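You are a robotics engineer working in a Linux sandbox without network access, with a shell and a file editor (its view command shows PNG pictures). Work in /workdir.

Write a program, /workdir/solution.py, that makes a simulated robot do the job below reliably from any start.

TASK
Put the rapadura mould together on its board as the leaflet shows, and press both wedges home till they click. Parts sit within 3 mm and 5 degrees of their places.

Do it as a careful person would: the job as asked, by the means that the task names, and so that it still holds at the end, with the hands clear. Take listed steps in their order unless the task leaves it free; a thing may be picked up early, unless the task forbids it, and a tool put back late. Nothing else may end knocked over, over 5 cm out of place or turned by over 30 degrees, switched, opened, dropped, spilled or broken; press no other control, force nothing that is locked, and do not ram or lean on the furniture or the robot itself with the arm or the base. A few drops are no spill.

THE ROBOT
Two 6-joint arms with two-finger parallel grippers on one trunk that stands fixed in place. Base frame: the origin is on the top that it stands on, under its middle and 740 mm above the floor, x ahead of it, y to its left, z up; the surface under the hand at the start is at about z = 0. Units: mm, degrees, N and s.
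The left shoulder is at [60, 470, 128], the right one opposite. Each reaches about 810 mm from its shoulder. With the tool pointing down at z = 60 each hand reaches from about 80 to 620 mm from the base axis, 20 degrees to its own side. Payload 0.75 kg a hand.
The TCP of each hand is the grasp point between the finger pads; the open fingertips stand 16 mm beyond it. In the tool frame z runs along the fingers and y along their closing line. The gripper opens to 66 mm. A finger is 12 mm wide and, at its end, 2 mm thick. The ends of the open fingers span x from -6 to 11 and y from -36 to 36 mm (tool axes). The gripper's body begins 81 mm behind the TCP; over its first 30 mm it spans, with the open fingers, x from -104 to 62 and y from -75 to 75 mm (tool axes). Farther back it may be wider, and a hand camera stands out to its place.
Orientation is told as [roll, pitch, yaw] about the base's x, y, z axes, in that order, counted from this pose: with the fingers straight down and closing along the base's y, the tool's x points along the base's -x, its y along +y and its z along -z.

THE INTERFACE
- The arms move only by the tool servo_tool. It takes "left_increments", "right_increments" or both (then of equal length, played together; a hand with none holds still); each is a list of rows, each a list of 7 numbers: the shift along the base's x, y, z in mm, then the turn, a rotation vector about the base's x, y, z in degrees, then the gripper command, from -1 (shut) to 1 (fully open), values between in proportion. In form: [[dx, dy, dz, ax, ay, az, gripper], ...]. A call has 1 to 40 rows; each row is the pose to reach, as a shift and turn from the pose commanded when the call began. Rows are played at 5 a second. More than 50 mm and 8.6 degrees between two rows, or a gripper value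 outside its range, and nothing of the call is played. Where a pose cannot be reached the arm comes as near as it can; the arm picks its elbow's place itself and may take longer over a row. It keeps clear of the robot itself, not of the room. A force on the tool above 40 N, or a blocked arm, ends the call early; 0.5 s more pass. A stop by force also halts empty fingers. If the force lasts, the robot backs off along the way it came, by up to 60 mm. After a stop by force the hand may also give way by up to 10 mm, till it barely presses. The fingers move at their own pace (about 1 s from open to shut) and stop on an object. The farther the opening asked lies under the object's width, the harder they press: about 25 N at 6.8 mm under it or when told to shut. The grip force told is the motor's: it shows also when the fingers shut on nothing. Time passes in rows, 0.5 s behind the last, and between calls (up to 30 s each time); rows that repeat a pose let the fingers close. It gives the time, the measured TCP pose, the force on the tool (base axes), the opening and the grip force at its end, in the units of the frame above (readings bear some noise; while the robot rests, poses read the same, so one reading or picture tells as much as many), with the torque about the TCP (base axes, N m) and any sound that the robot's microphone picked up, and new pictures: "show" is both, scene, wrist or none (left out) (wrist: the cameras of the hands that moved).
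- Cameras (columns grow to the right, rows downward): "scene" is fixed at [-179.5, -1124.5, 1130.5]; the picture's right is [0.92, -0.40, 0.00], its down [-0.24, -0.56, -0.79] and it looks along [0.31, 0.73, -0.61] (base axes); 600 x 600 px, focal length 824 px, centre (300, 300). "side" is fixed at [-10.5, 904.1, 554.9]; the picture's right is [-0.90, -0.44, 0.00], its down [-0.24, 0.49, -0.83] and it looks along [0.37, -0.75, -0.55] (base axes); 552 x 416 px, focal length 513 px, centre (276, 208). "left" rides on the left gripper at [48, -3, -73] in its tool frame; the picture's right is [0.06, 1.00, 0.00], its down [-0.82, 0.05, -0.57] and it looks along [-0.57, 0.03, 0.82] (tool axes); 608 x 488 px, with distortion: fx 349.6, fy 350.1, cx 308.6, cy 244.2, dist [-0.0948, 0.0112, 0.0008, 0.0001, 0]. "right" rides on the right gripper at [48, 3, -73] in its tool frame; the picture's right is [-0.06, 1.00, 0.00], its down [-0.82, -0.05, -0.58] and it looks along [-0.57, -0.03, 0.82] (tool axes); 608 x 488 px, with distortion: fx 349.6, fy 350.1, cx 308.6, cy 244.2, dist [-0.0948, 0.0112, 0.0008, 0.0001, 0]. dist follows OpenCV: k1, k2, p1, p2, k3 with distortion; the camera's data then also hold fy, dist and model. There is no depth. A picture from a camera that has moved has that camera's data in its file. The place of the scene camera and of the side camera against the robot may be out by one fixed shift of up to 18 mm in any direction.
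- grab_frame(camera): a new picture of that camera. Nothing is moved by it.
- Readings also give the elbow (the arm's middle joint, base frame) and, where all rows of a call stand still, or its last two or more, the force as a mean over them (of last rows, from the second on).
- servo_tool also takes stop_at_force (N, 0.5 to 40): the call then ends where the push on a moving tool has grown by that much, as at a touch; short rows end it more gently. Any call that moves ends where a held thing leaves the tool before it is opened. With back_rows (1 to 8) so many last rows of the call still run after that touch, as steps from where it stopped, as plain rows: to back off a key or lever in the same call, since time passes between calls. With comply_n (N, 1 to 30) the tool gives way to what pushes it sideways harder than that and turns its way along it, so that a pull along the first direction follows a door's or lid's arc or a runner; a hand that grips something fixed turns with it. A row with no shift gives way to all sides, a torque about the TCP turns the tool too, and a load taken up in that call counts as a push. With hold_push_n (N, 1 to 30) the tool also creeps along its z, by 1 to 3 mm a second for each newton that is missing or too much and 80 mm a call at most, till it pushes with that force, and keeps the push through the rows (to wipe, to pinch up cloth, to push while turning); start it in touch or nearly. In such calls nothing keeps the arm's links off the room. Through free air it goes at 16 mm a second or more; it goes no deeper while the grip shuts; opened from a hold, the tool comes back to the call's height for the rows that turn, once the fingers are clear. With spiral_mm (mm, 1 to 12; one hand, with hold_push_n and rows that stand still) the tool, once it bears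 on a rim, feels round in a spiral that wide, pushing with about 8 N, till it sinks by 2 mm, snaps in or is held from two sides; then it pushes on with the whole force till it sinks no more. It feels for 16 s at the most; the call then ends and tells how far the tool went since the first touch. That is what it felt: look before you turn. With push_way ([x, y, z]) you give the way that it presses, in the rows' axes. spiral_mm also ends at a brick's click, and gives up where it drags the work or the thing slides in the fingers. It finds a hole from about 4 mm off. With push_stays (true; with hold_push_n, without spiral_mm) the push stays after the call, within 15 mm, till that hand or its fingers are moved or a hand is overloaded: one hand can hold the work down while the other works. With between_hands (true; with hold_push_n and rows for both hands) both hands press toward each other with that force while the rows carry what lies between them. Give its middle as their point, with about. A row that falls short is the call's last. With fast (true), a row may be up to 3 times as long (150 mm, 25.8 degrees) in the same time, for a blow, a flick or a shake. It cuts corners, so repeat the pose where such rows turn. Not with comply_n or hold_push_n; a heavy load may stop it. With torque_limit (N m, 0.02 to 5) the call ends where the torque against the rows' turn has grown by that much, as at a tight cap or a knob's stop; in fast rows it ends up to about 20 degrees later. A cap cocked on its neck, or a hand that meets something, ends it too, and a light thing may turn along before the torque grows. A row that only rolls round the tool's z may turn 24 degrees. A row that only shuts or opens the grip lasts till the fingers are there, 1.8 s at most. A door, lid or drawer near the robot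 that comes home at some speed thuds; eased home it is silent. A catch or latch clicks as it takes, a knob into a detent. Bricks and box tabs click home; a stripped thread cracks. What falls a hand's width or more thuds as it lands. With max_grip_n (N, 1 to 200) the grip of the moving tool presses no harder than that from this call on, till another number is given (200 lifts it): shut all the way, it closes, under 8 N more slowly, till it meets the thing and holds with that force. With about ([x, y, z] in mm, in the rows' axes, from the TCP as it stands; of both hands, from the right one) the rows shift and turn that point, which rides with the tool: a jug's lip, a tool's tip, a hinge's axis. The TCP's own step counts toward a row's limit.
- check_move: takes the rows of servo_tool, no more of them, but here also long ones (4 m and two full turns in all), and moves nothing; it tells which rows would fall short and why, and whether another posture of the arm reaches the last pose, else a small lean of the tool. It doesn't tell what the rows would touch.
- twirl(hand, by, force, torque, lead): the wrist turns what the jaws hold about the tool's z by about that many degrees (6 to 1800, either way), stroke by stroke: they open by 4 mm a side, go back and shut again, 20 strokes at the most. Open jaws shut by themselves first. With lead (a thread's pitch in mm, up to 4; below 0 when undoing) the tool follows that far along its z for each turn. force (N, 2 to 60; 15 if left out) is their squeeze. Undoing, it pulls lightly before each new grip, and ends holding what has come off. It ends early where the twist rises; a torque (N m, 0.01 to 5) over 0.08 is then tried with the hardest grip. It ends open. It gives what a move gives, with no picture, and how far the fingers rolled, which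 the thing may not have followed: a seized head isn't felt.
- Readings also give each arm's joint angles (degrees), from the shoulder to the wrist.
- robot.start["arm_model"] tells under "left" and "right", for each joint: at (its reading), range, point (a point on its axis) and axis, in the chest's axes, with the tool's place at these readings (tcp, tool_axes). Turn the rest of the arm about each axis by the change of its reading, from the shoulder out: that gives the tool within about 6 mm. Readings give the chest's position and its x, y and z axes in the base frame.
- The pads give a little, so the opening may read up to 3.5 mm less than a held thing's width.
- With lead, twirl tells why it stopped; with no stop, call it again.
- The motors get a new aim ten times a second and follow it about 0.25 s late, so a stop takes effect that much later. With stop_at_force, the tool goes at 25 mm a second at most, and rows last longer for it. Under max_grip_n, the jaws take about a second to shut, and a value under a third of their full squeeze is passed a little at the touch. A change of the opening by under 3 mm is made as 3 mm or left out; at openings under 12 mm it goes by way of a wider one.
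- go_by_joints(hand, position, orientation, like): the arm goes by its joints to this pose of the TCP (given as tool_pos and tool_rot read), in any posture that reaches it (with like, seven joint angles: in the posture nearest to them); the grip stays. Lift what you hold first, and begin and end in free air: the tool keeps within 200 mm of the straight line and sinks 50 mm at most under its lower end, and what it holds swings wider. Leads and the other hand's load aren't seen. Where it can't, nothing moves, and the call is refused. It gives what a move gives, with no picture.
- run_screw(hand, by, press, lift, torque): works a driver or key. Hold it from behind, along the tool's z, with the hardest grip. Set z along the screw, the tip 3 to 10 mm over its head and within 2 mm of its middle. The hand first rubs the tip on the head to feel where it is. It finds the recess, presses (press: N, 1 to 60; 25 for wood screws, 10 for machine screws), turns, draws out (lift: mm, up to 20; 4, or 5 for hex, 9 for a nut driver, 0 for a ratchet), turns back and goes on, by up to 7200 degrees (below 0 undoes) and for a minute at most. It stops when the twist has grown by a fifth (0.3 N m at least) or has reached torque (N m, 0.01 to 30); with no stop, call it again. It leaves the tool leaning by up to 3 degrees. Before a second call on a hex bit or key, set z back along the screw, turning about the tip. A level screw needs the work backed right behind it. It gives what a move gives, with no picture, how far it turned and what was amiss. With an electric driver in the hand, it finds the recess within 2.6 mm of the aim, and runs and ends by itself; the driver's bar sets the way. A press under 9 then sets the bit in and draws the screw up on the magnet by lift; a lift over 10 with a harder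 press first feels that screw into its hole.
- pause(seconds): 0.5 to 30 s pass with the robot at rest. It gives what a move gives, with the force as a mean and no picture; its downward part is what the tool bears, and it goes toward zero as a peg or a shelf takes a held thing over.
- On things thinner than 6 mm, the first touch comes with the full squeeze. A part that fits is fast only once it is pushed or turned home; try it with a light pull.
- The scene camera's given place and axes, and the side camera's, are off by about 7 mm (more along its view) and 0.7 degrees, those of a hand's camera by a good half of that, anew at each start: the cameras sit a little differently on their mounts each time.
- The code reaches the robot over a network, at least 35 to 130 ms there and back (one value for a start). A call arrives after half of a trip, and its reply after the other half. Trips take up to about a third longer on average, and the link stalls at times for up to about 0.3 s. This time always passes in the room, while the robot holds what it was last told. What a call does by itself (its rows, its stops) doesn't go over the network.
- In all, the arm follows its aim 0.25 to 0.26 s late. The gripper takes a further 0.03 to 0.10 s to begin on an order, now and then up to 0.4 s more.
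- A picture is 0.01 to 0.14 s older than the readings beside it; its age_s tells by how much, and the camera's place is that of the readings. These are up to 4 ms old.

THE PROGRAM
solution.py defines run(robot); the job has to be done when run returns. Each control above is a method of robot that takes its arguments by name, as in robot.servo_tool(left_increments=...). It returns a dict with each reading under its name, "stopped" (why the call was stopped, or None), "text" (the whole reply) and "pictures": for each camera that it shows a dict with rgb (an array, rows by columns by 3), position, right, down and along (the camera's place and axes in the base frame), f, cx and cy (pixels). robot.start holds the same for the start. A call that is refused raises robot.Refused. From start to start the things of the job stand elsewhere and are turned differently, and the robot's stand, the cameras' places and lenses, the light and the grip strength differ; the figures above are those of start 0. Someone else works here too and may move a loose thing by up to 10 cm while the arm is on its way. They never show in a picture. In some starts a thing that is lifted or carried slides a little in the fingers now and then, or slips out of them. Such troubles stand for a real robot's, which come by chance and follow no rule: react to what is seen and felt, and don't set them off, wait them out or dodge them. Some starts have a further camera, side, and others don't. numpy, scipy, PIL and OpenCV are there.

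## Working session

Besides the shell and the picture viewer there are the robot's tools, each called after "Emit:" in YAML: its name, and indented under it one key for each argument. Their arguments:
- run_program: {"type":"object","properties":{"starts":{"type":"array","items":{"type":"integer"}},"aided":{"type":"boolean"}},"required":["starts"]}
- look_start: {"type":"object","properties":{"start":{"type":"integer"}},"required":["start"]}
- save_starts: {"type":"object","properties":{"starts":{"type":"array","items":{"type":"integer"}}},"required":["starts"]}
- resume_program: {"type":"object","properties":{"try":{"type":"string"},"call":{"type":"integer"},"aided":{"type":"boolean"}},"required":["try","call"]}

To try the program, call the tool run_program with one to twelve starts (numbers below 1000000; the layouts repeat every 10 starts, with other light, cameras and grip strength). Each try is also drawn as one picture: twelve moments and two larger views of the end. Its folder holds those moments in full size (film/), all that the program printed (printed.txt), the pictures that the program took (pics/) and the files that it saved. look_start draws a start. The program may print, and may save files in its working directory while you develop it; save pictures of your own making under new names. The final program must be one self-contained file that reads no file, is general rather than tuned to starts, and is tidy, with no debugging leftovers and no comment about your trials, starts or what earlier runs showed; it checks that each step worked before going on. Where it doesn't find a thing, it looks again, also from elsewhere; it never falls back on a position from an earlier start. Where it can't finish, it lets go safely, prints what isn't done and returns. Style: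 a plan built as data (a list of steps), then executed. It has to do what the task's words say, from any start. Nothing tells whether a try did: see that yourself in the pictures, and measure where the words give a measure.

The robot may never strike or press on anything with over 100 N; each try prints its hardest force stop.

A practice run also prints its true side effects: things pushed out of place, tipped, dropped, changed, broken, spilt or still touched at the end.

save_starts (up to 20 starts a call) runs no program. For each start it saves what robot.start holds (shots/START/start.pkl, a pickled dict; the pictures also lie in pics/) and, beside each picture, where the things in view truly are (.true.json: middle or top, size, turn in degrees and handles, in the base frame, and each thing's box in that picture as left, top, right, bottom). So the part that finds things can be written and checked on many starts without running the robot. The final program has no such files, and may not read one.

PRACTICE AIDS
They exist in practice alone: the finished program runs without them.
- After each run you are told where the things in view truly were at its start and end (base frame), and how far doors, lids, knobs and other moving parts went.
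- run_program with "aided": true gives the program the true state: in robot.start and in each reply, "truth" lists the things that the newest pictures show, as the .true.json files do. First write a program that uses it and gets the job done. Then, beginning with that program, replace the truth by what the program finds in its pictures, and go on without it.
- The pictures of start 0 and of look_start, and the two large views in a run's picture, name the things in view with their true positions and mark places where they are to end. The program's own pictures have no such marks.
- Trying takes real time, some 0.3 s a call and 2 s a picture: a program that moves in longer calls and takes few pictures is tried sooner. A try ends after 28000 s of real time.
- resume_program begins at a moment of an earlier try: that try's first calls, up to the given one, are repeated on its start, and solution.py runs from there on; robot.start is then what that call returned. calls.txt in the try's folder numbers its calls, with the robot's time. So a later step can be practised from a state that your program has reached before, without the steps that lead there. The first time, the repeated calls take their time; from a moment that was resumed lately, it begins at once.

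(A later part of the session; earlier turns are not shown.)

View /workdir/v/scene0.png

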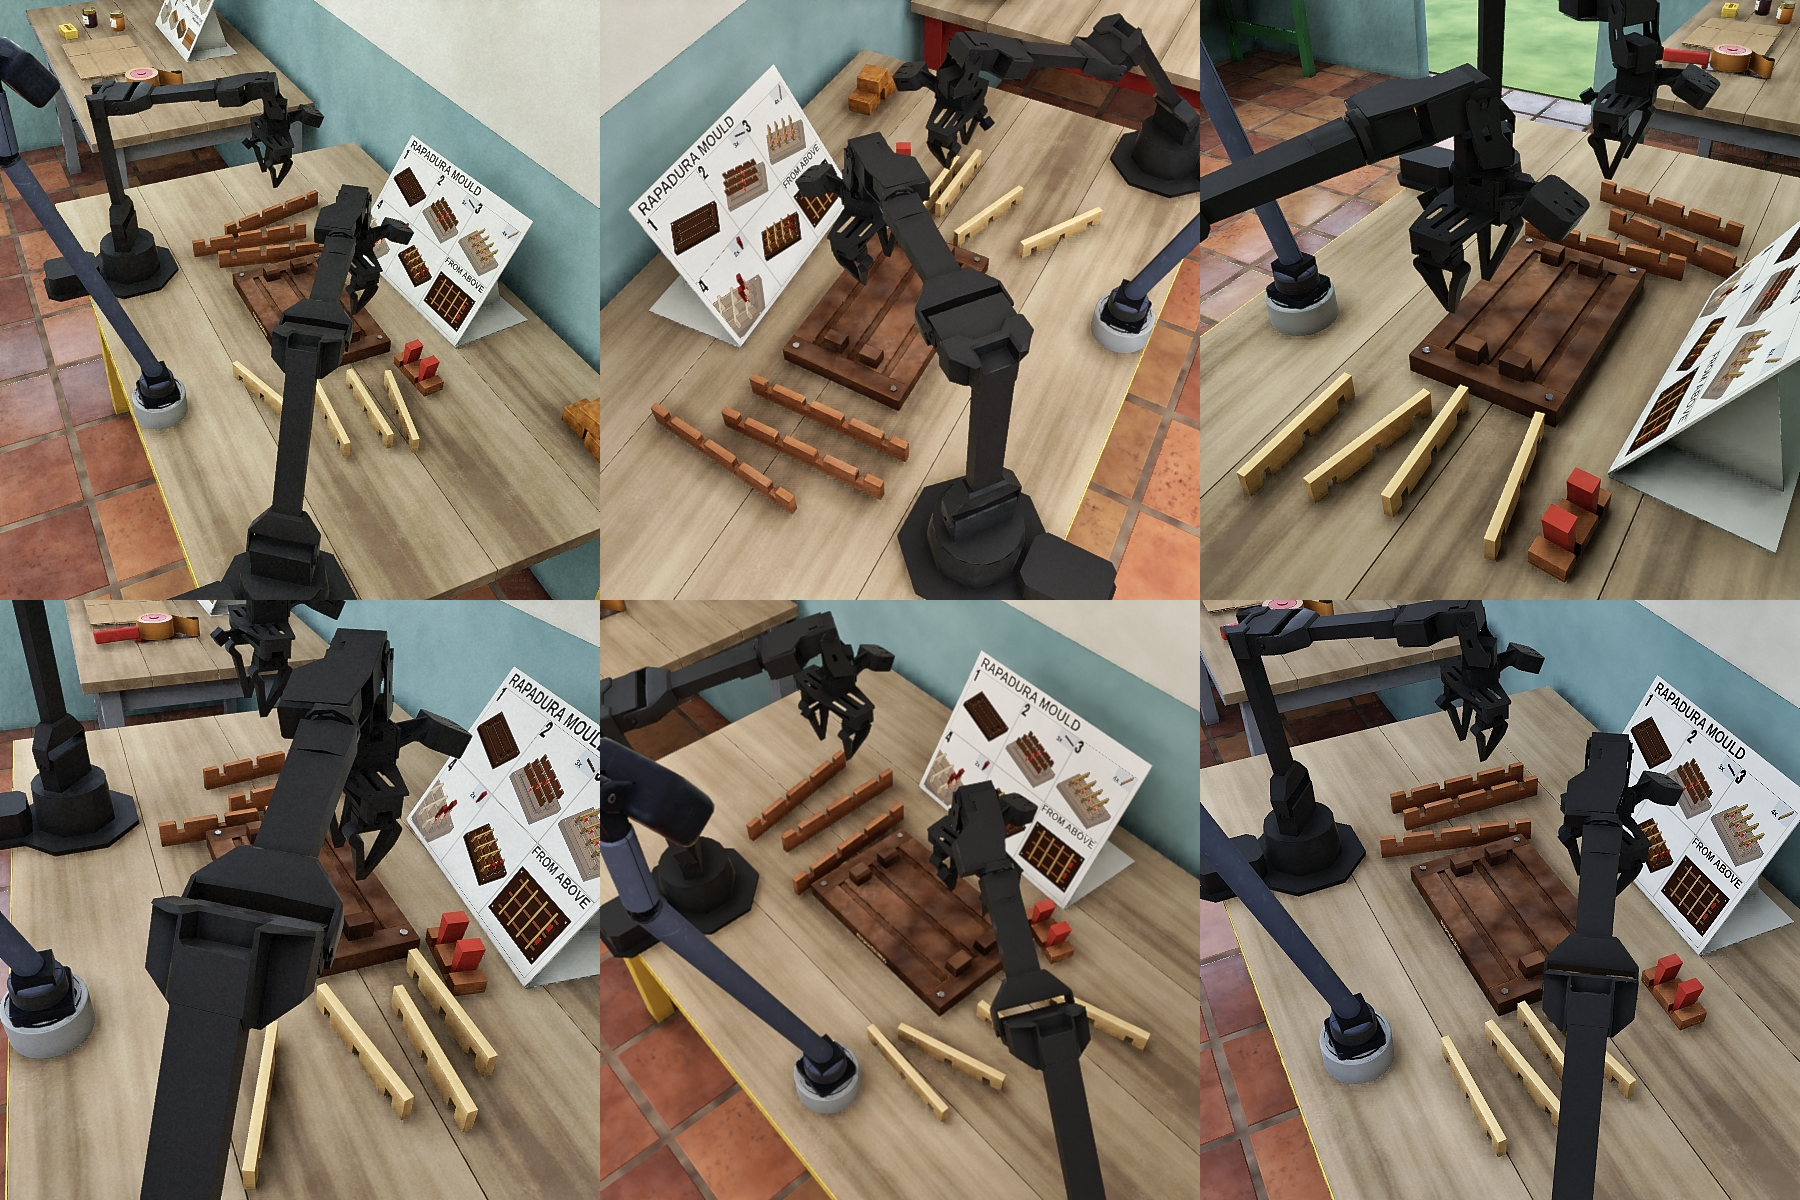

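View /workdir/v/scene1.png

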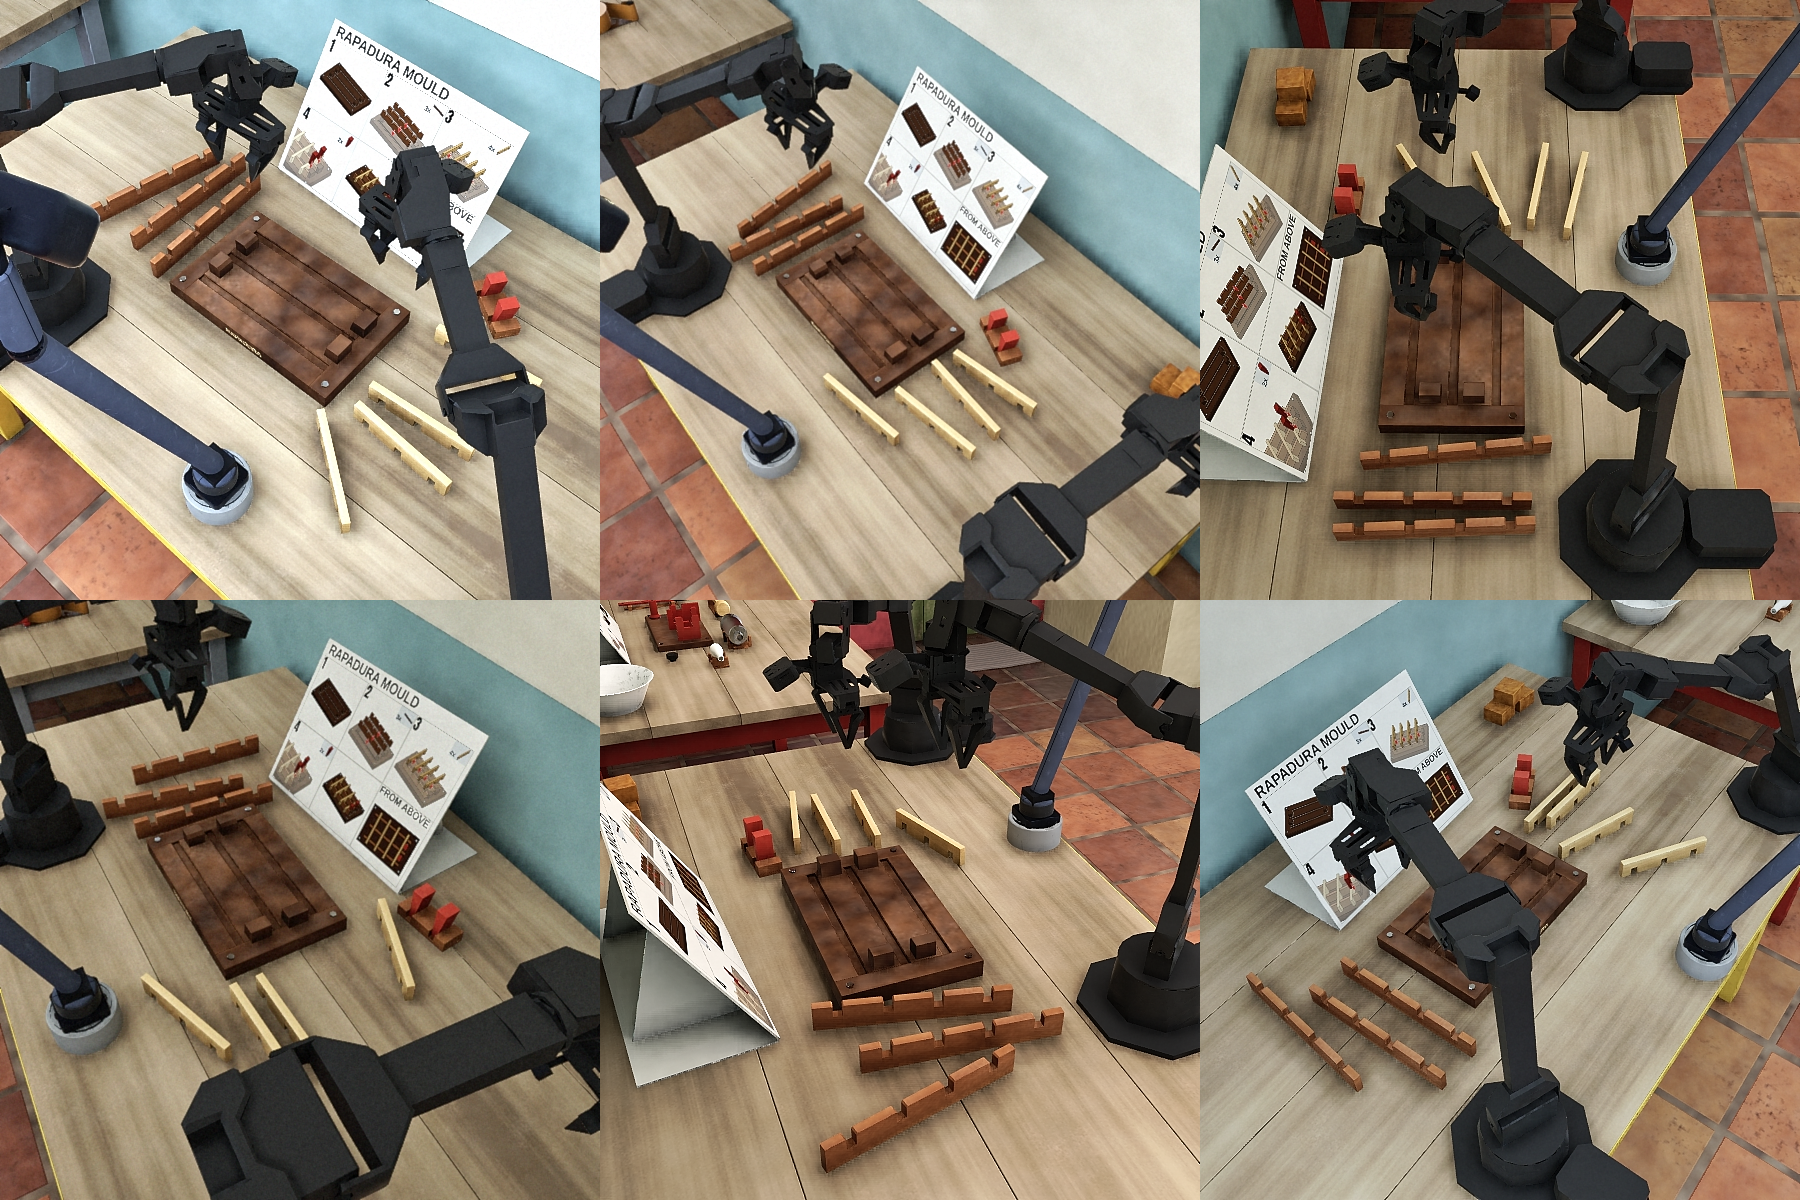

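```bash
cd /workdir; mkdir -p dev; cat > dev/explore_base.py <<'EOF'
import numpy as np, pickle
from scipy.spatial.transform import Rotation as Rot
R0=np.diag([-1.,1,-1])
def rpy2R(r): return Rot.from_euler('xyz',r,degrees=True).as_matrix()@R0
class Arm:
    def __init__(s,robot,side):
        s.r=robot; s.side=side
        s.p=np.array(robot.start[side+'_tool_pos'],float); s.R=rpy2R(robot.start[side+'_tool_rot']); s.g=1.0
    def rows(s,p,R,g=None,step=40,astep=7,hold=0):
        d=np.array(p,float)-s.p; rv=Rot.from_matrix(R@s.R.T).as_rotvec(degrees=True)
        n=max(1,int(np.ceil(max(np.linalg.norm(d)/step,np.linalg.norm(rv)/astep))))
        if g is not None: s.g=g
        rows=[[*(d*(i+1)/n),*(rv*(i+1)/n),s.g] for i in range(n)]
        rows+= [rows[-1]]*hold
        return [[float(x) for x in r] for r in rows]
    def go(s,p,rpy,g=None,step=40,hold=1,**kw):
        R=rpy2R(rpy)
        rows=s.rows(p,R,g,step,hold=hold)
        o=s.r.servo_tool(**{s.side+'_increments':rows},**kw)
        s.p=np.array(p,float); s.R=R
        print(s.side,'cmd',np.round(p,1),rpy,'->',o[s.side+'_tool_pos'],o[s.side+'_tool_rot'],'F',o[s.side+'_wrist_force'],'op',o[s.side+'_opening'],o['stopped'],'t',o['t'])
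        return o
EOF
cat dev/explore_base.py > solution.py; cat >> solution.py <<'EOF'
def run(robot):
    L=Arm(robot,'left'); R=Arm(robot,'right')
    log=[]
    def shot(a,p,rpy):
        o=a.go(p,rpy,show='wrist'); log.append(o)
    R.go([340,-250,250],[0,0,0])
    shot(L,[440,250,260],[0,-15,0])
    print(log[-1]['text']); print(log[-1].keys()); print(log[-1].get('truth'))
    shot(L,[480,250,230],[0,-15,0])
    shot(L,[480,150,230],[0,-15,0])
    shot(L,[480,60,230],[0,-15,0])
    shot(L,[500,250,150],[0,-15,0])
    shot(L,[500,150,150],[0,-15,0])
    shot(L,[500,60,150],[0,-15,0])
    shot(L,[380,150,250],[0,20,0])
    shot(L,[300,150,200],[0,20,0])
    shot(L,[300,150,130],[0,0,0])
    shot(L,[380,280,200],[0,0,-90])
    shot(L,[380,280,110],[0,0,-90])
    shot(L,[380,180,110],[0,0,-90])
    shot(L,[380,100,110],[0,0,-90])
    shot(L,[380,560,150],[0,0,-90])
    shot(L,[300,450,200],[0,0,0])
    shot(R,[380,-100,200],[0,0,90])
    shot(R,[380,-30,110],[0,0,90])
    shot(R,[380,100,110],[0,0,90])
    shot(R,[440,-110,110],[0,0,0])
    shot(R,[495,-200,110],[0,0,90])
    shot(R,[200,-150,110],[0,0,0])
    pickle.dump(log,open('log.pkl','wb'))
EOF
```

```text
(no output)
```

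Emit:
run_program:
  starts: [0]
  aided: true

```text
start 0: the program ran to its end; ended at 47 s after 23 calls; force stops 0; side effects: none; picture: runs/002_start0/film.png
truly, at the start (base frame, mm): long slat middle [391.0, 372.0, 21.0], turned -13.0 degrees; long slat middle [352.0, 455.0, 21.0], turned -6.0 degrees; long slat middle [444.0, 538.0, 21.0], turned 13.0 degrees; cross slat middle [191.0, -52.0, 18.0], turned -72.0 degrees; cross slat middle [281.0, -154.0, 18.0], turned -94.0 degrees; cross slat middle [357.0, -166.0, 18.0], turned -92.0 degrees; cross slat middle [409.0, -197.0, 18.0], turned -102.0 degrees; wedge middle [493.0, -91.0, 37.0], turned -86.0 degrees; wedge middle [497.0, -145.0, 37.0], turned -86.0 degrees; wedge holder middle [495.0, -112.0, 11.0], turned -86.0 degrees; leaflet middle [687.0, 148.0, 133.0], turned -86.0 degrees
truly, at the end (base frame, mm): long slat middle [391.0, 372.0, 21.0], turned -13.0 degrees; long slat middle [352.0, 455.0, 21.0], turned -6.0 degrees; long slat middle [444.0, 538.0, 21.0], turned 13.0 degrees; cross slat middle [191.0, -52.0, 18.0], turned -72.0 degrees; cross slat middle [281.0, -154.0, 18.0], turned -94.0 degrees; cross slat middle [357.0, -166.0, 18.0], turned -92.0 degrees; cross slat middle [409.0, -197.0, 18.0], turned -102.0 degrees; wedge middle [493.0, -91.0, 37.0], turned -86.0 degrees; wedge middle [497.0, -145.0, 37.0], turned -86.0 degrees; wedge holder middle [495.0, -112.0, 11.0], turned -86.0 degrees
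': [34.0, 68.0]}]
left cmd [480 250 230] [0, -15, 0] -> [473.9, 249.9, 227.2] [0.4, -14.7, -0.3] F [-7.2, 4.0, -2.9] op 65.9 None t 4.4
left cmd [480 150 230] [0, -15, 0] -> [475.3, 150.2, 227.7] [0.2, -15.0, -0.5] F [-7.8, 8.0, -5.5] op 65.9 None t 5.8
left cmd [480  60 230] [0, -15, 0] -> [476.9, 85.0, 225.8] [0.3, -15.0, -0.4] F [-4.5, 4.5, -3.2] op 65.9 None t 7.0
left cmd [500 250 150] [0, -15, 0] -> [500.5, 276.2, 135.0] [0.7, -13.7, -0.1] F [7.9, -4.9, 1.6] op 65.9 None t 9.2
left cmd [500 150 150] [0, -15, 0] -> [498.9, 178.8, 144.7] [0.1, -14.9, -0.2] F [-8.2, 6.4, -3.1] op 65.9 None t 10.7
left cmd [500  60 150] [0, -15, 0] -> [501.8, 86.5, 146.6] [0.3, -14.9, -0.3] F [-9.2, 10.9, -3.5] op 65.9 None t 12.1
left cmd [380 150 250] [0, 20, 0] -> [385.9, 169.1, 233.4] [0.9, 20.6, 0.3] F [9.9, -8.9, 3.5] op 65.9 None t 13.9
left cmd [300 150 200] [0, 20, 0] -> [304.3, 172.6, 190.9] [1.2, 20.5, 0.6] F [7.4, -5.7, 2.6] op 65.9 None t 15.3
left cmd [300 150 130] [0, 0, 0] -> [300.8, 174.5, 120.9] [0.9, 0.7, 0.2] F [5.0, -4.7, 0.8] op 65.9 None t 16.8
left cmd [380 280 200] [0, 0, -90] -> [377.7, 304.2, 189.2] [-2.5, 0.2, -89.9] F [-1.4, 0.5, -5.1] op 65.9 None t 20.2
left cmd [380 280 110] [0, 0, -90] -> [379.2, 304.2, 115.8] [-0.5, -0.7, -90.0] F [-0.4, -0.9, 4.0] op 65.9 None t 21.7
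left cmd [380 180 110] [0, 0, -90] -> [376.9, 207.8, 112.3] [-1.2, -0.2, -90.1] F [-6.6, 5.5, -2.2] op 65.9 None t 23.1
left cmd [380 100 110] [0, 0, -90] -> [376.1, 129.0, 111.5] [-1.2, -0.1, -90.1] F [-5.7, 6.3, -1.1] op 65.9 None t 24.3
left cmd [380 560 150] [0, 0, -90] -> [376.3, 583.3, 150.0] [-1.2, -1.0, -89.9] F [-5.4, -2.6, -2.7] op 65.9 None t 27.5
left cmd [300 450 200] [0, 0, 0] -> [301.4, 476.0, 201.3] [-0.6, -0.1, 0.0] F [5.5, 1.1, 2.4] op 65.9 None t 30.9
right cmd [ 380 -100  200] [0, 0, 90] -> [379.4, -104.3, 203.6] [1.7, -0.1, 89.6] F [-7.2, -7.3, -4.2] op 65.9 None t 34.3
right cmd [380 -30 110] [0, 0, 90] -> [380.5, -34.5, 111.8] [1.9, 0.2, 90.1] F [-6.7, -9.7, -2.3] op 65.9 None t 35.7
right cmd [380 100 110] [0, 0, 90] -> [379.9, 7.1, 110.6] [1.6, -0.1, 90.0] F [-2.5, -4.9, 0.1] op 65.9 None t 37.0
right cmd [ 440 -110  110] [0, 0, 0] -> [438.6, -201.4, 102.3] [-0.3, 1.1, 0.4] F [3.7, 2.6, -1.2] op 65.9 None t 40.4
right cmd [ 495 -200  110] [0, 0, 90] -> [490.6, -291.5, 115.4] [1.8, -0.5, 89.9] F [-8.1, -2.4, -1.8] op 65.9 None t 43.8
right cmd [ 200 -150  110] [0, 0, 0] -> [200.7, -239.7, 114.3] [-0.2, 0.2, 0.1] F [3.7, 4.2, 0.4] op 65.9 None t 47.2
```

```bash
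cd /workdir; ls runs/002_start0 runs/002_start0/pics | head -70; head -c 2500 runs/002_start0/printed.txt; cat runs/002_start0/calls.txt | head -5; cat > dev/mont.py <<'EOF'
import sys
from PIL import Image, ImageDraw
def mont(files,out,cols=3,scale=1.0,rot=False):
    ims=[Image.open(f).convert('RGB') for f in files]
    if rot: ims=[i.rotate(180) for i in ims]
    w=int(max(i.width for i in ims)*scale); h=int(max(i.height for i in ims)*scale)
    rows=(len(ims)+cols-1)//cols
    M=Image.new('RGB',(w*cols,h*rows))
    for k,(i,f) in enumerate(zip(ims,files)):
        i=i.resize((int(i.width*scale),int(i.height*scale)),Image.LANCZOS)
        ImageDraw.Draw(i).text((3,3),f.split('/')[-1],fill=(255,255,0))
        M.paste(i,((k%cols)*w,(k//cols)*h))
    M.save(out)
if __name__=='__main__':
    a=sys.argv[1:]
    mont(a[4:],a[0],int(a[1]),float(a[2]),a[3]=='r')
EOF
```

```text
runs/002_start0:
calls.txt
film
film.png
log.pkl
pics
printed.txt
solution.py

runs/002_start0/pics:
000_left.json
000_left.png
000_right.json
000_right.png
000_scene.json
000_scene.png
000_side.json
000_side.png
002_left.json
002_left.png
003_left.json
003_left.png
004_left.json
004_left.png
006_left.json
006_left.png
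007_left.json
007_left.png
008_left.json
008_left.png
009_left.json
009_left.png
011_left.json
011_left.png
012_left.json
012_left.png
013_left.json
013_left.png
014_left.json
014_left.png
016_left.json
016_left.png
017_left.json
017_left.png
018_left.json
018_left.png
019_left.json
019_left.png
021_left.json
021_left.png
022_right.json
022_right.png
024_right.json
024_right.png
025_right.json
025_right.png
026_right.json
026_right.png
028_right.json
028_right.png
029_right.json
029_right.png
right cmd [ 340 -250  250] [0, 0, 0] -> [337.8, -248.6, 250.4] [-0.6, 0.7, -0.2] F [5.6, 4.6, 2.5] op 65.9 None t 1.8
left cmd [440 250 260] [0, -15, 0] -> [433.4, 250.4, 257.5] [0.3, -14.7, -0.4] F [-5.6, 4.1, -3.4] op 65.9 None t 3.2
t: 3.2
left_tool_pos: [433.4, 250.4, 257.5]
left_tool_rot: [0.3, -14.7, -0.4]
left_wrist_force: [-5.6, 4.1, -3.4]
left_wrist_torque: [0.08, 0.22, 0.01]
left_opening: 65.9
left_gripper_force: 0.1
left_joint angles: [34.3, 6.3, 0.0, 77.7, -8.4, 83.9, 33.9]
left_elbow: [136.1, 418.0, 419.9]
right_tool_pos: [337.9, -248.8, 250.4]
right_tool_rot: [-0.6, 0.7, -0.2]
right_wrist_force: [4.1, 3.3, 1.6]
right_wrist_torque: [-0.11, 0.06, -0.01]
right_opening: 65.9
right_gripper_force: 0.0
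right_joint angles: [38.5, -0.1, 0.0, 85.9, 0.0, 95.2, 38.7]
right_elbow: [106.1, -433.0, 428.0]
left joints allow a turn about the tool's z of: [210.0, -140.0]
chest position: [-0.1, 0.1, 127.9]
chest axes: [[1.0, 0.0, 0.0], [0.0, 1.0, 0.0], [0.0, 0.0, 1.0]]
dict_keys(['stopped', 'text', 't', 'left_tool_pos', 'left_tool_rot', 'left_wrist_force', 'left_wrist_torque', 'left_opening', 'left_gripper_force', 'left_joint angles', 'left_elbow', 'right_tool_pos', 'right_tool_rot', 'right_wrist_force', 'right_wrist_torque', 'right_opening', 'right_gripper_force', 'right_joint angles', 'right_elbow', "left joints allow a turn about the tool's z of", 'chest position', 'chest axes', 'truth', 'pictures'])
[{'name': 'long slat', 'centre': [391.0, 372.0, 21.0], 'size': [280.0, 12.0, 41.0], 'yaw': -13.0, 'tilt': 0, 'foot_top_z': [0.0, 41.0]}, {'name': 'long slat', 'centre': [352.0, 455.0, 21.0], 'size': [280.0, 12.0, 41.0], 'yaw': -6.0, 'tilt': 0, 'foot_top_z': [0.0, 41.0]}, {'name': 'long slat', 'centre': [444.0, 538.0, 21.0], 'size': [280.0, 12.0, 41.0], 'yaw': 13.0, 'tilt': 0, 'foot_top_z': [0.0, 41.0]}, {'name': 'cross slat', 'centre': [191.0, -52.0, 18.0], 'size': [184.0, 12.0, 36.0], 'yaw': -72.0, 'tilt': 0, 'foot_top_z': [0.0, 36.0]}, {'name': 'cross slat', 'centre': [281.0, -154.0, 18.0], 'size': [184.0, 12.0, 36.0], 'yaw': -94.0, 'tilt': 0, 'foot_top_z': [0.0, 36.0]}, {'name': 'cross slat', 'centre': [357.0, -166.0, 18.0], 'size': [184.0, 12.0, 36.0], 'yaw': -92.0, 'tilt': 0, 'foot_top_z': [0.0, 36.0]}, {'name': 'cross slat', 'centre': [409.0, -197.0, 18.0], 'size': [184.0, 12.0, 36.0], 'yaw': -102.0, 'tilt': 0, 'foot_top_z': [0.0, 36.0]}, {'name': 'wedge', 'centre': [493.0, -91.0, 37.0], 'size': [21.0, 30.0, 62.0], 'yaw': -86.0, 'tilt': 2, 'foot_top_z': [61 1.8 s servo_tool
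2 3.2 s servo_tool
3 4.4 s servo_tool
4 5.8 s servo_tool
5 7.0 s servo_tool
```

```bash
cd /workdir; P=runs/002_start0/pics; python3 dev/mont.py v/m.png 3 1 r $P/003_left.png $P/004_left.png $P/006_left.png $P/007_left.png $P/008_left.png $P/009_left.png;  python3 dev/mont.py v/m2.png 3 1 r $P/011_left.png $P/012_left.png $P/013_left.png $P/014_left.png $P/016_left.png $P/017_left.png $P/018_left.png $P/019_left.png $P/021_left.png
```

```text
(no output)
```

View /workdir/v/m.png

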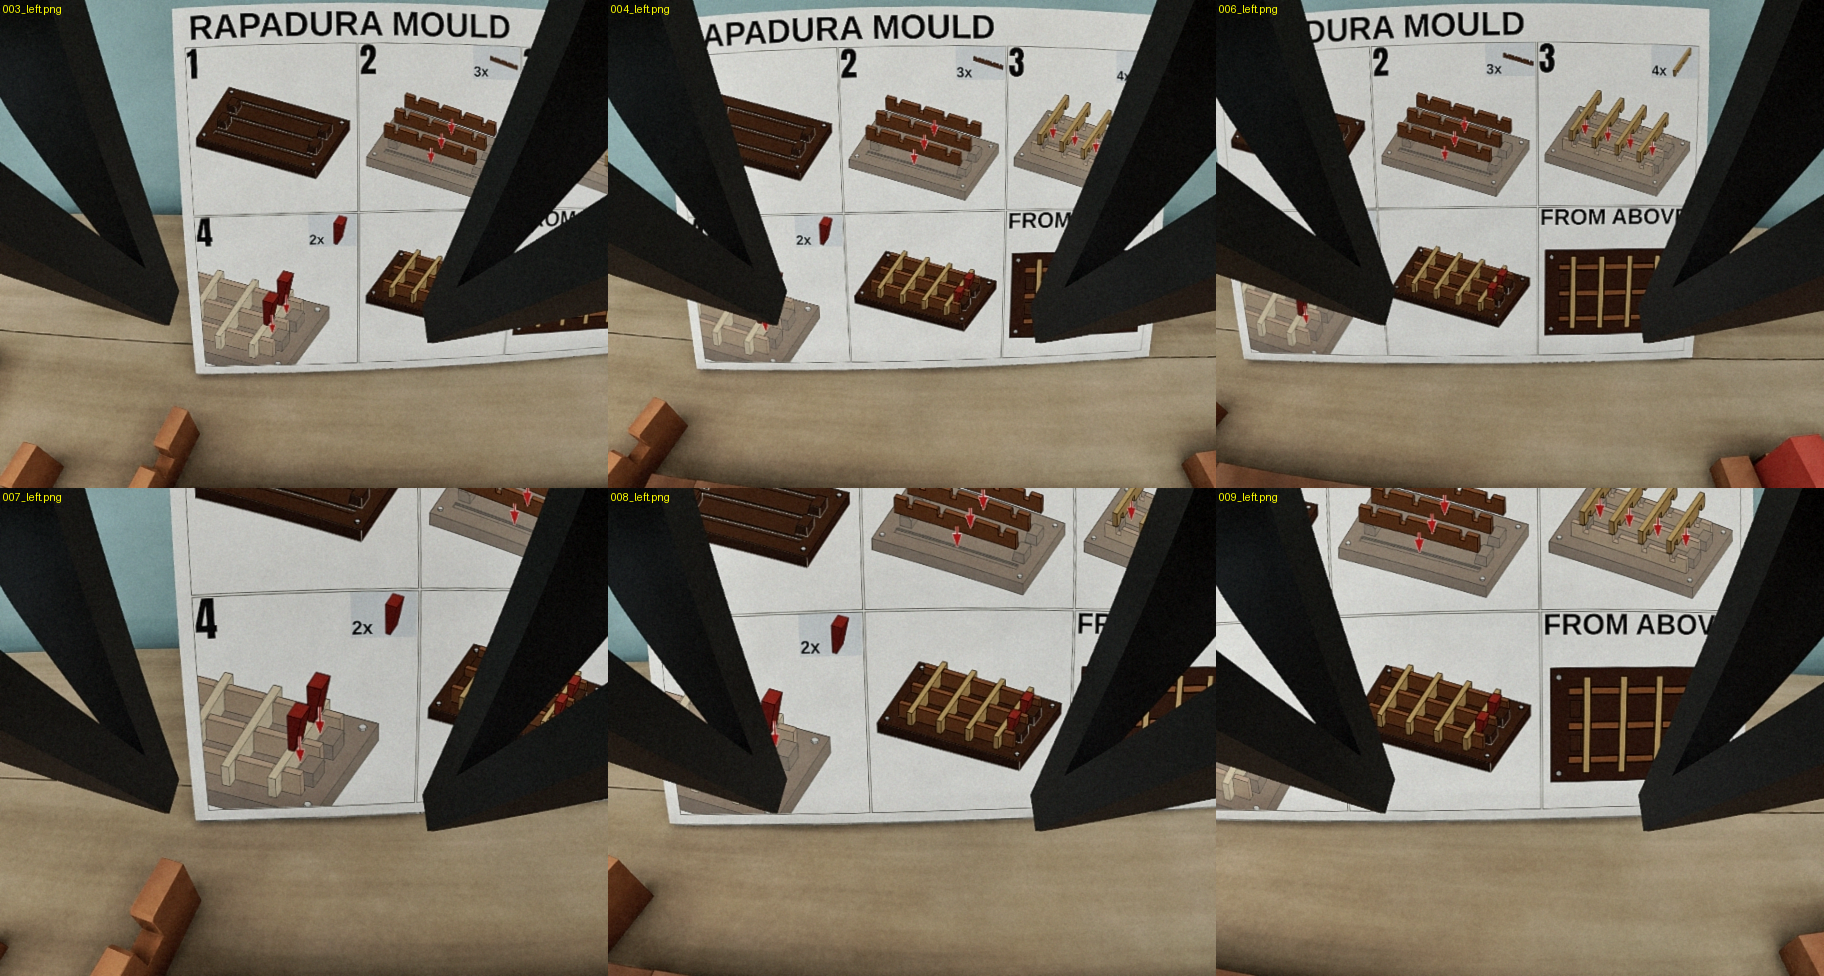

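View /workdir/v/m2.png

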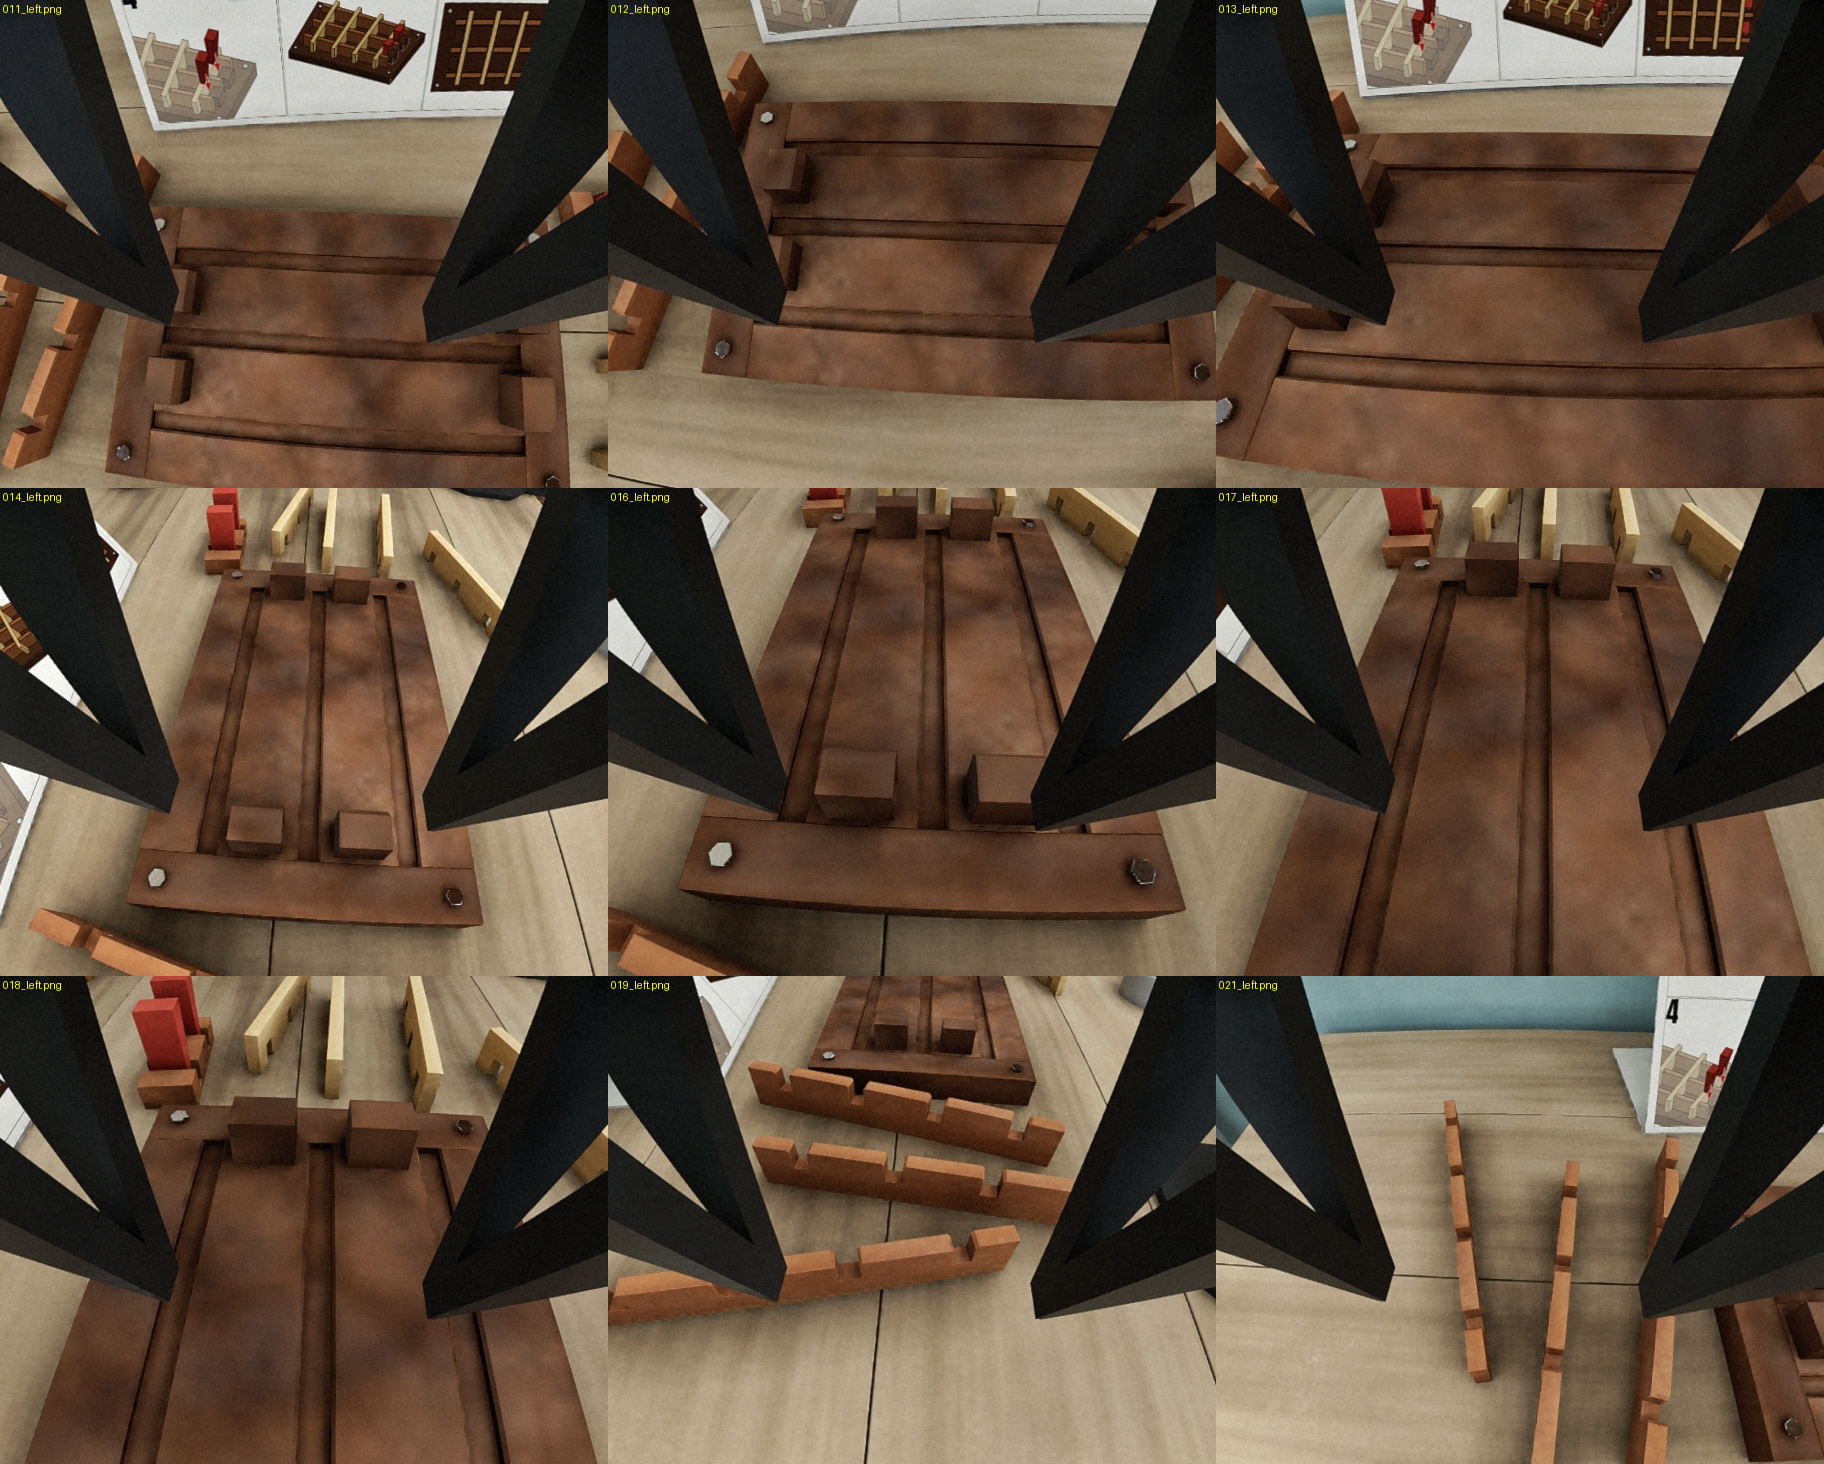

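```bash
cd /workdir; P=runs/002_start0/pics; python3 dev/mont.py v/m2.png 3 1 r $P/022_right.png $P/024_right.png $P/025_right.png $P/026_right.png $P/028_right.png $P/029_right.png; python3 -c "
from PIL import Image
a=Image.open('$P/007_left.png').rotate(180).crop((190,90,430,330)).resize((840,840),Image.BICUBIC)
b=Image.open('$P/008_left.png').rotate(180).crop((330,160,470,300)).resize((840,840),Image.BICUBIC)
M=Image.new('RGB',(1680,840)); M.paste(a,(0,0)); M.paste(b,(840,0)); M.save('v/m.png')"
```

```text
(no output)
```

View /workdir/v/m.png

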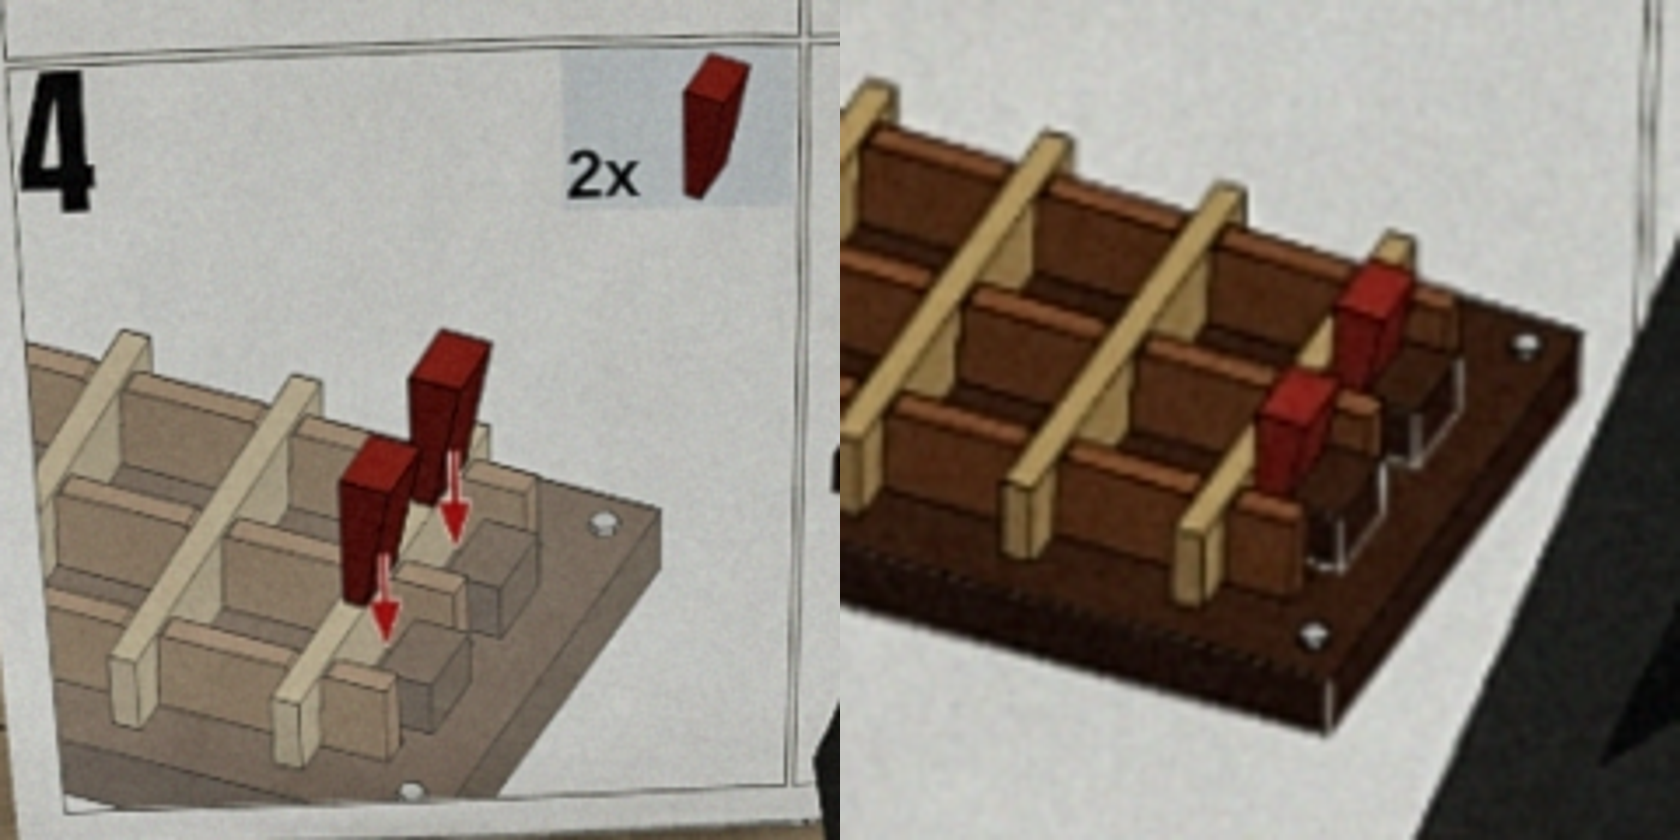

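View /workdir/v/m2.png

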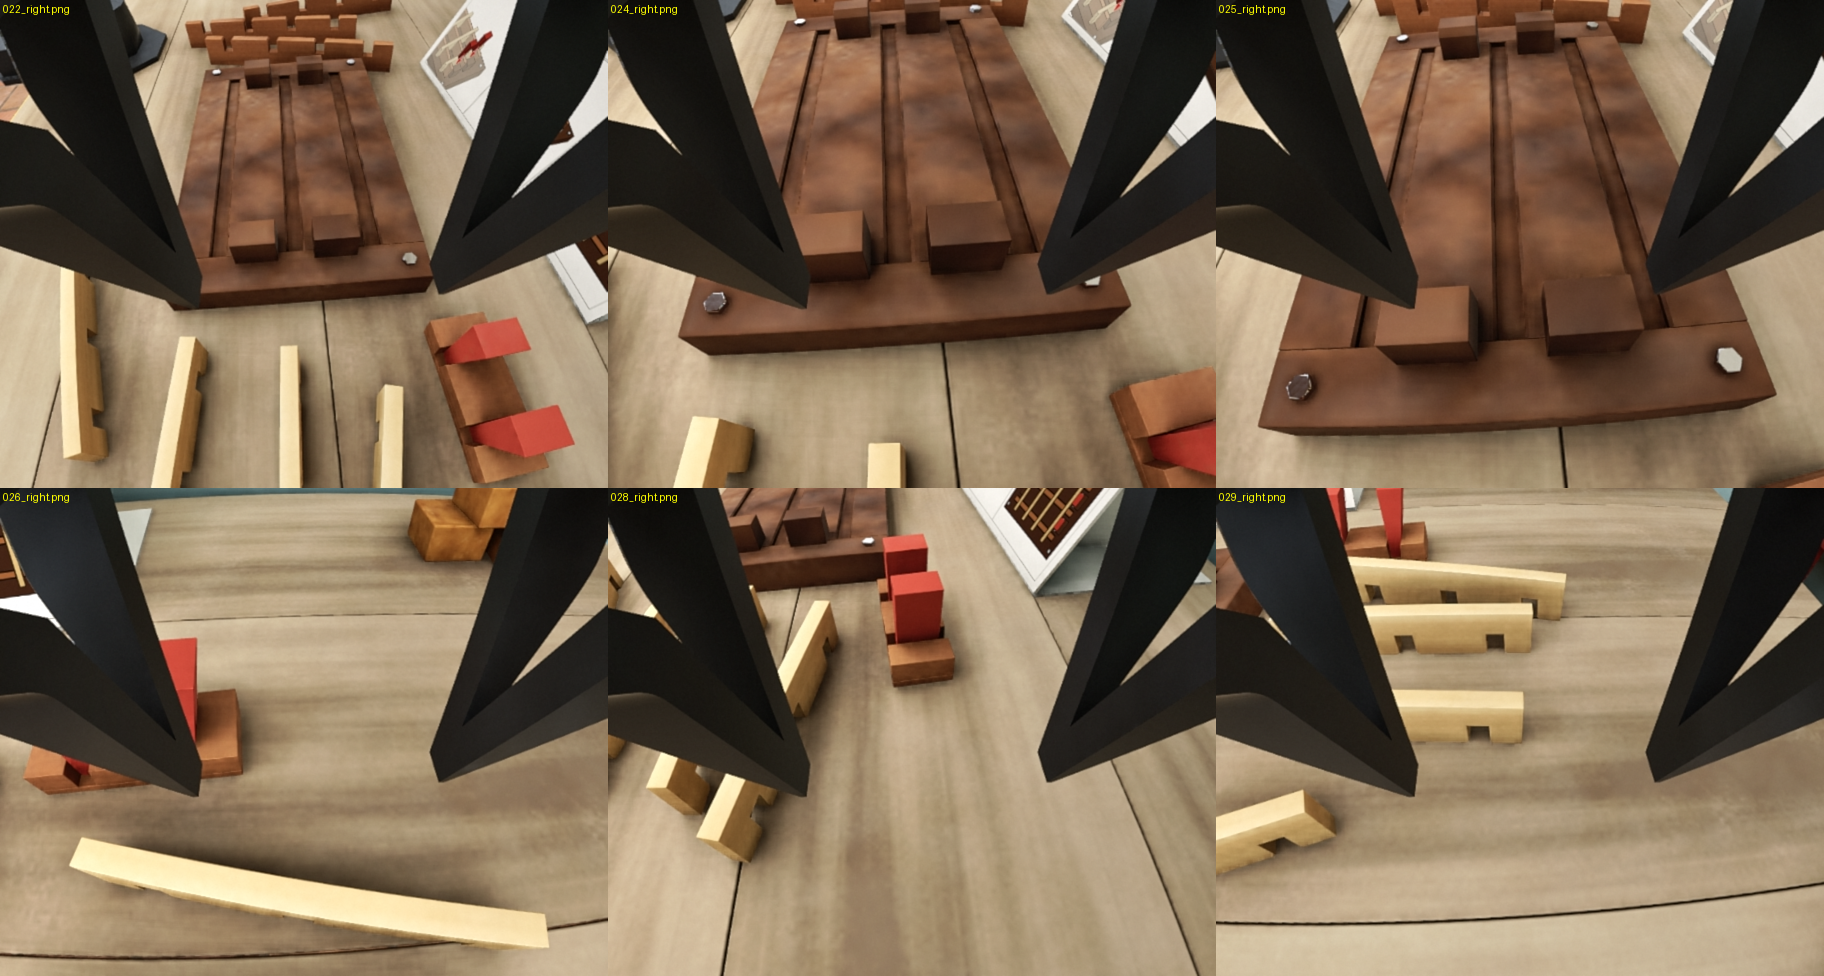

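```bash
cd /workdir; cat dev/explore_base.py > solution.py; cat >> solution.py <<'EOF'
def run(robot):
    L=Arm(robot,'left'); R=Arm(robot,'right')
    log=[]
    def shot(a,p,rpy,g=None,hold=1,show='wrist',**kw):
        o=a.go(p,rpy,g,hold=hold,show=show,**kw); o['cmd']=(a.side,p,rpy,a.g); log.append(o)
    shot(R,[340,-250,250],[0,0,0])
    # wedges from the side
    shot(R,[400,-118,130],[0,0,0])
    shot(R,[420,-118,100],[0,0,0])
    shot(R,[440,-118,100],[0,-15,0])
    shot(R,[440,-118,100],[0,20,0])
    shot(R,[495,-230,100],[0,0,90])
    shot(R,[300,-150,80],[0,0,0])
    shot(R,[300,-150,70],[0,-20,0])
    shot(R,[380,-60,120],[0,0,90])
    shot(R,[380,-10,75],[0,0,90])
    shot(R,[340,-10,75],[0,0,60])
    shot(R,[300,20,75],[0,0,20])
    shot(R,[300,-250,200],[0,0,0])
    # board close
    shot(L,[380,330,200],[0,0,-90])
    shot(L,[380,260,80],[0,0,-90])
    shot(L,[340,250,80],[0,0,-90])
    shot(L,[420,250,80],[0,0,-90])
    shot(L,[380,160,65],[0,0,-90])
    shot(L,[380,70,80],[0,0,-90])
    shot(L,[350,50,80],[0,0,-60])
    shot(L,[330,25,80],[0,0,0])
    shot(L,[380,25,80],[0,0,0])
    shot(L,[330,260,80],[0,0,0])
    shot(L,[380,260,80],[0,0,0])
    shot(L,[380,260,150],[0,0,0])
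    shot(L,[440,570,80],[0,0,-80])
    shot(L,[380,560,80],[0,0,-80])
    shot(L,[444,538,150],[0,0,13],g=0.0,hold=3)
    shot(L,[444,538,70],[0,0,13])
    shot(L,[444,538,32],[0,0,13])
    shot(L,[444,538,32],[0,0,13],g=-1,hold=5)
    shot(L,[444,538,120],[0,0,13])
    shot(L,[380,300,120],[0,0,-45])
    shot(L,[380,150,110],[0,0,-90],show='both')
    shot(L,[380,150,90],[0,0,-90],show='both')
    shot(L,[440,150,90],[0,0,-90],show='both')
    shot(L,[380,300,120],[0,0,-45],show='none')
    shot(L,[444,538,120],[0,0,13],show='none')
    shot(L,[444,538,32],[0,0,13],show='none')
    shot(L,[444,538,32],[0,0,13],g=0,hold=5,show='none')
    shot(L,[444,538,150],[0,0,13])
    shot(L,[444,538,150],[0,0,13],g=-1,hold=5)
    pickle.dump(log,open('log.pkl','wb'))
EOF
```

```text
(no output)
```

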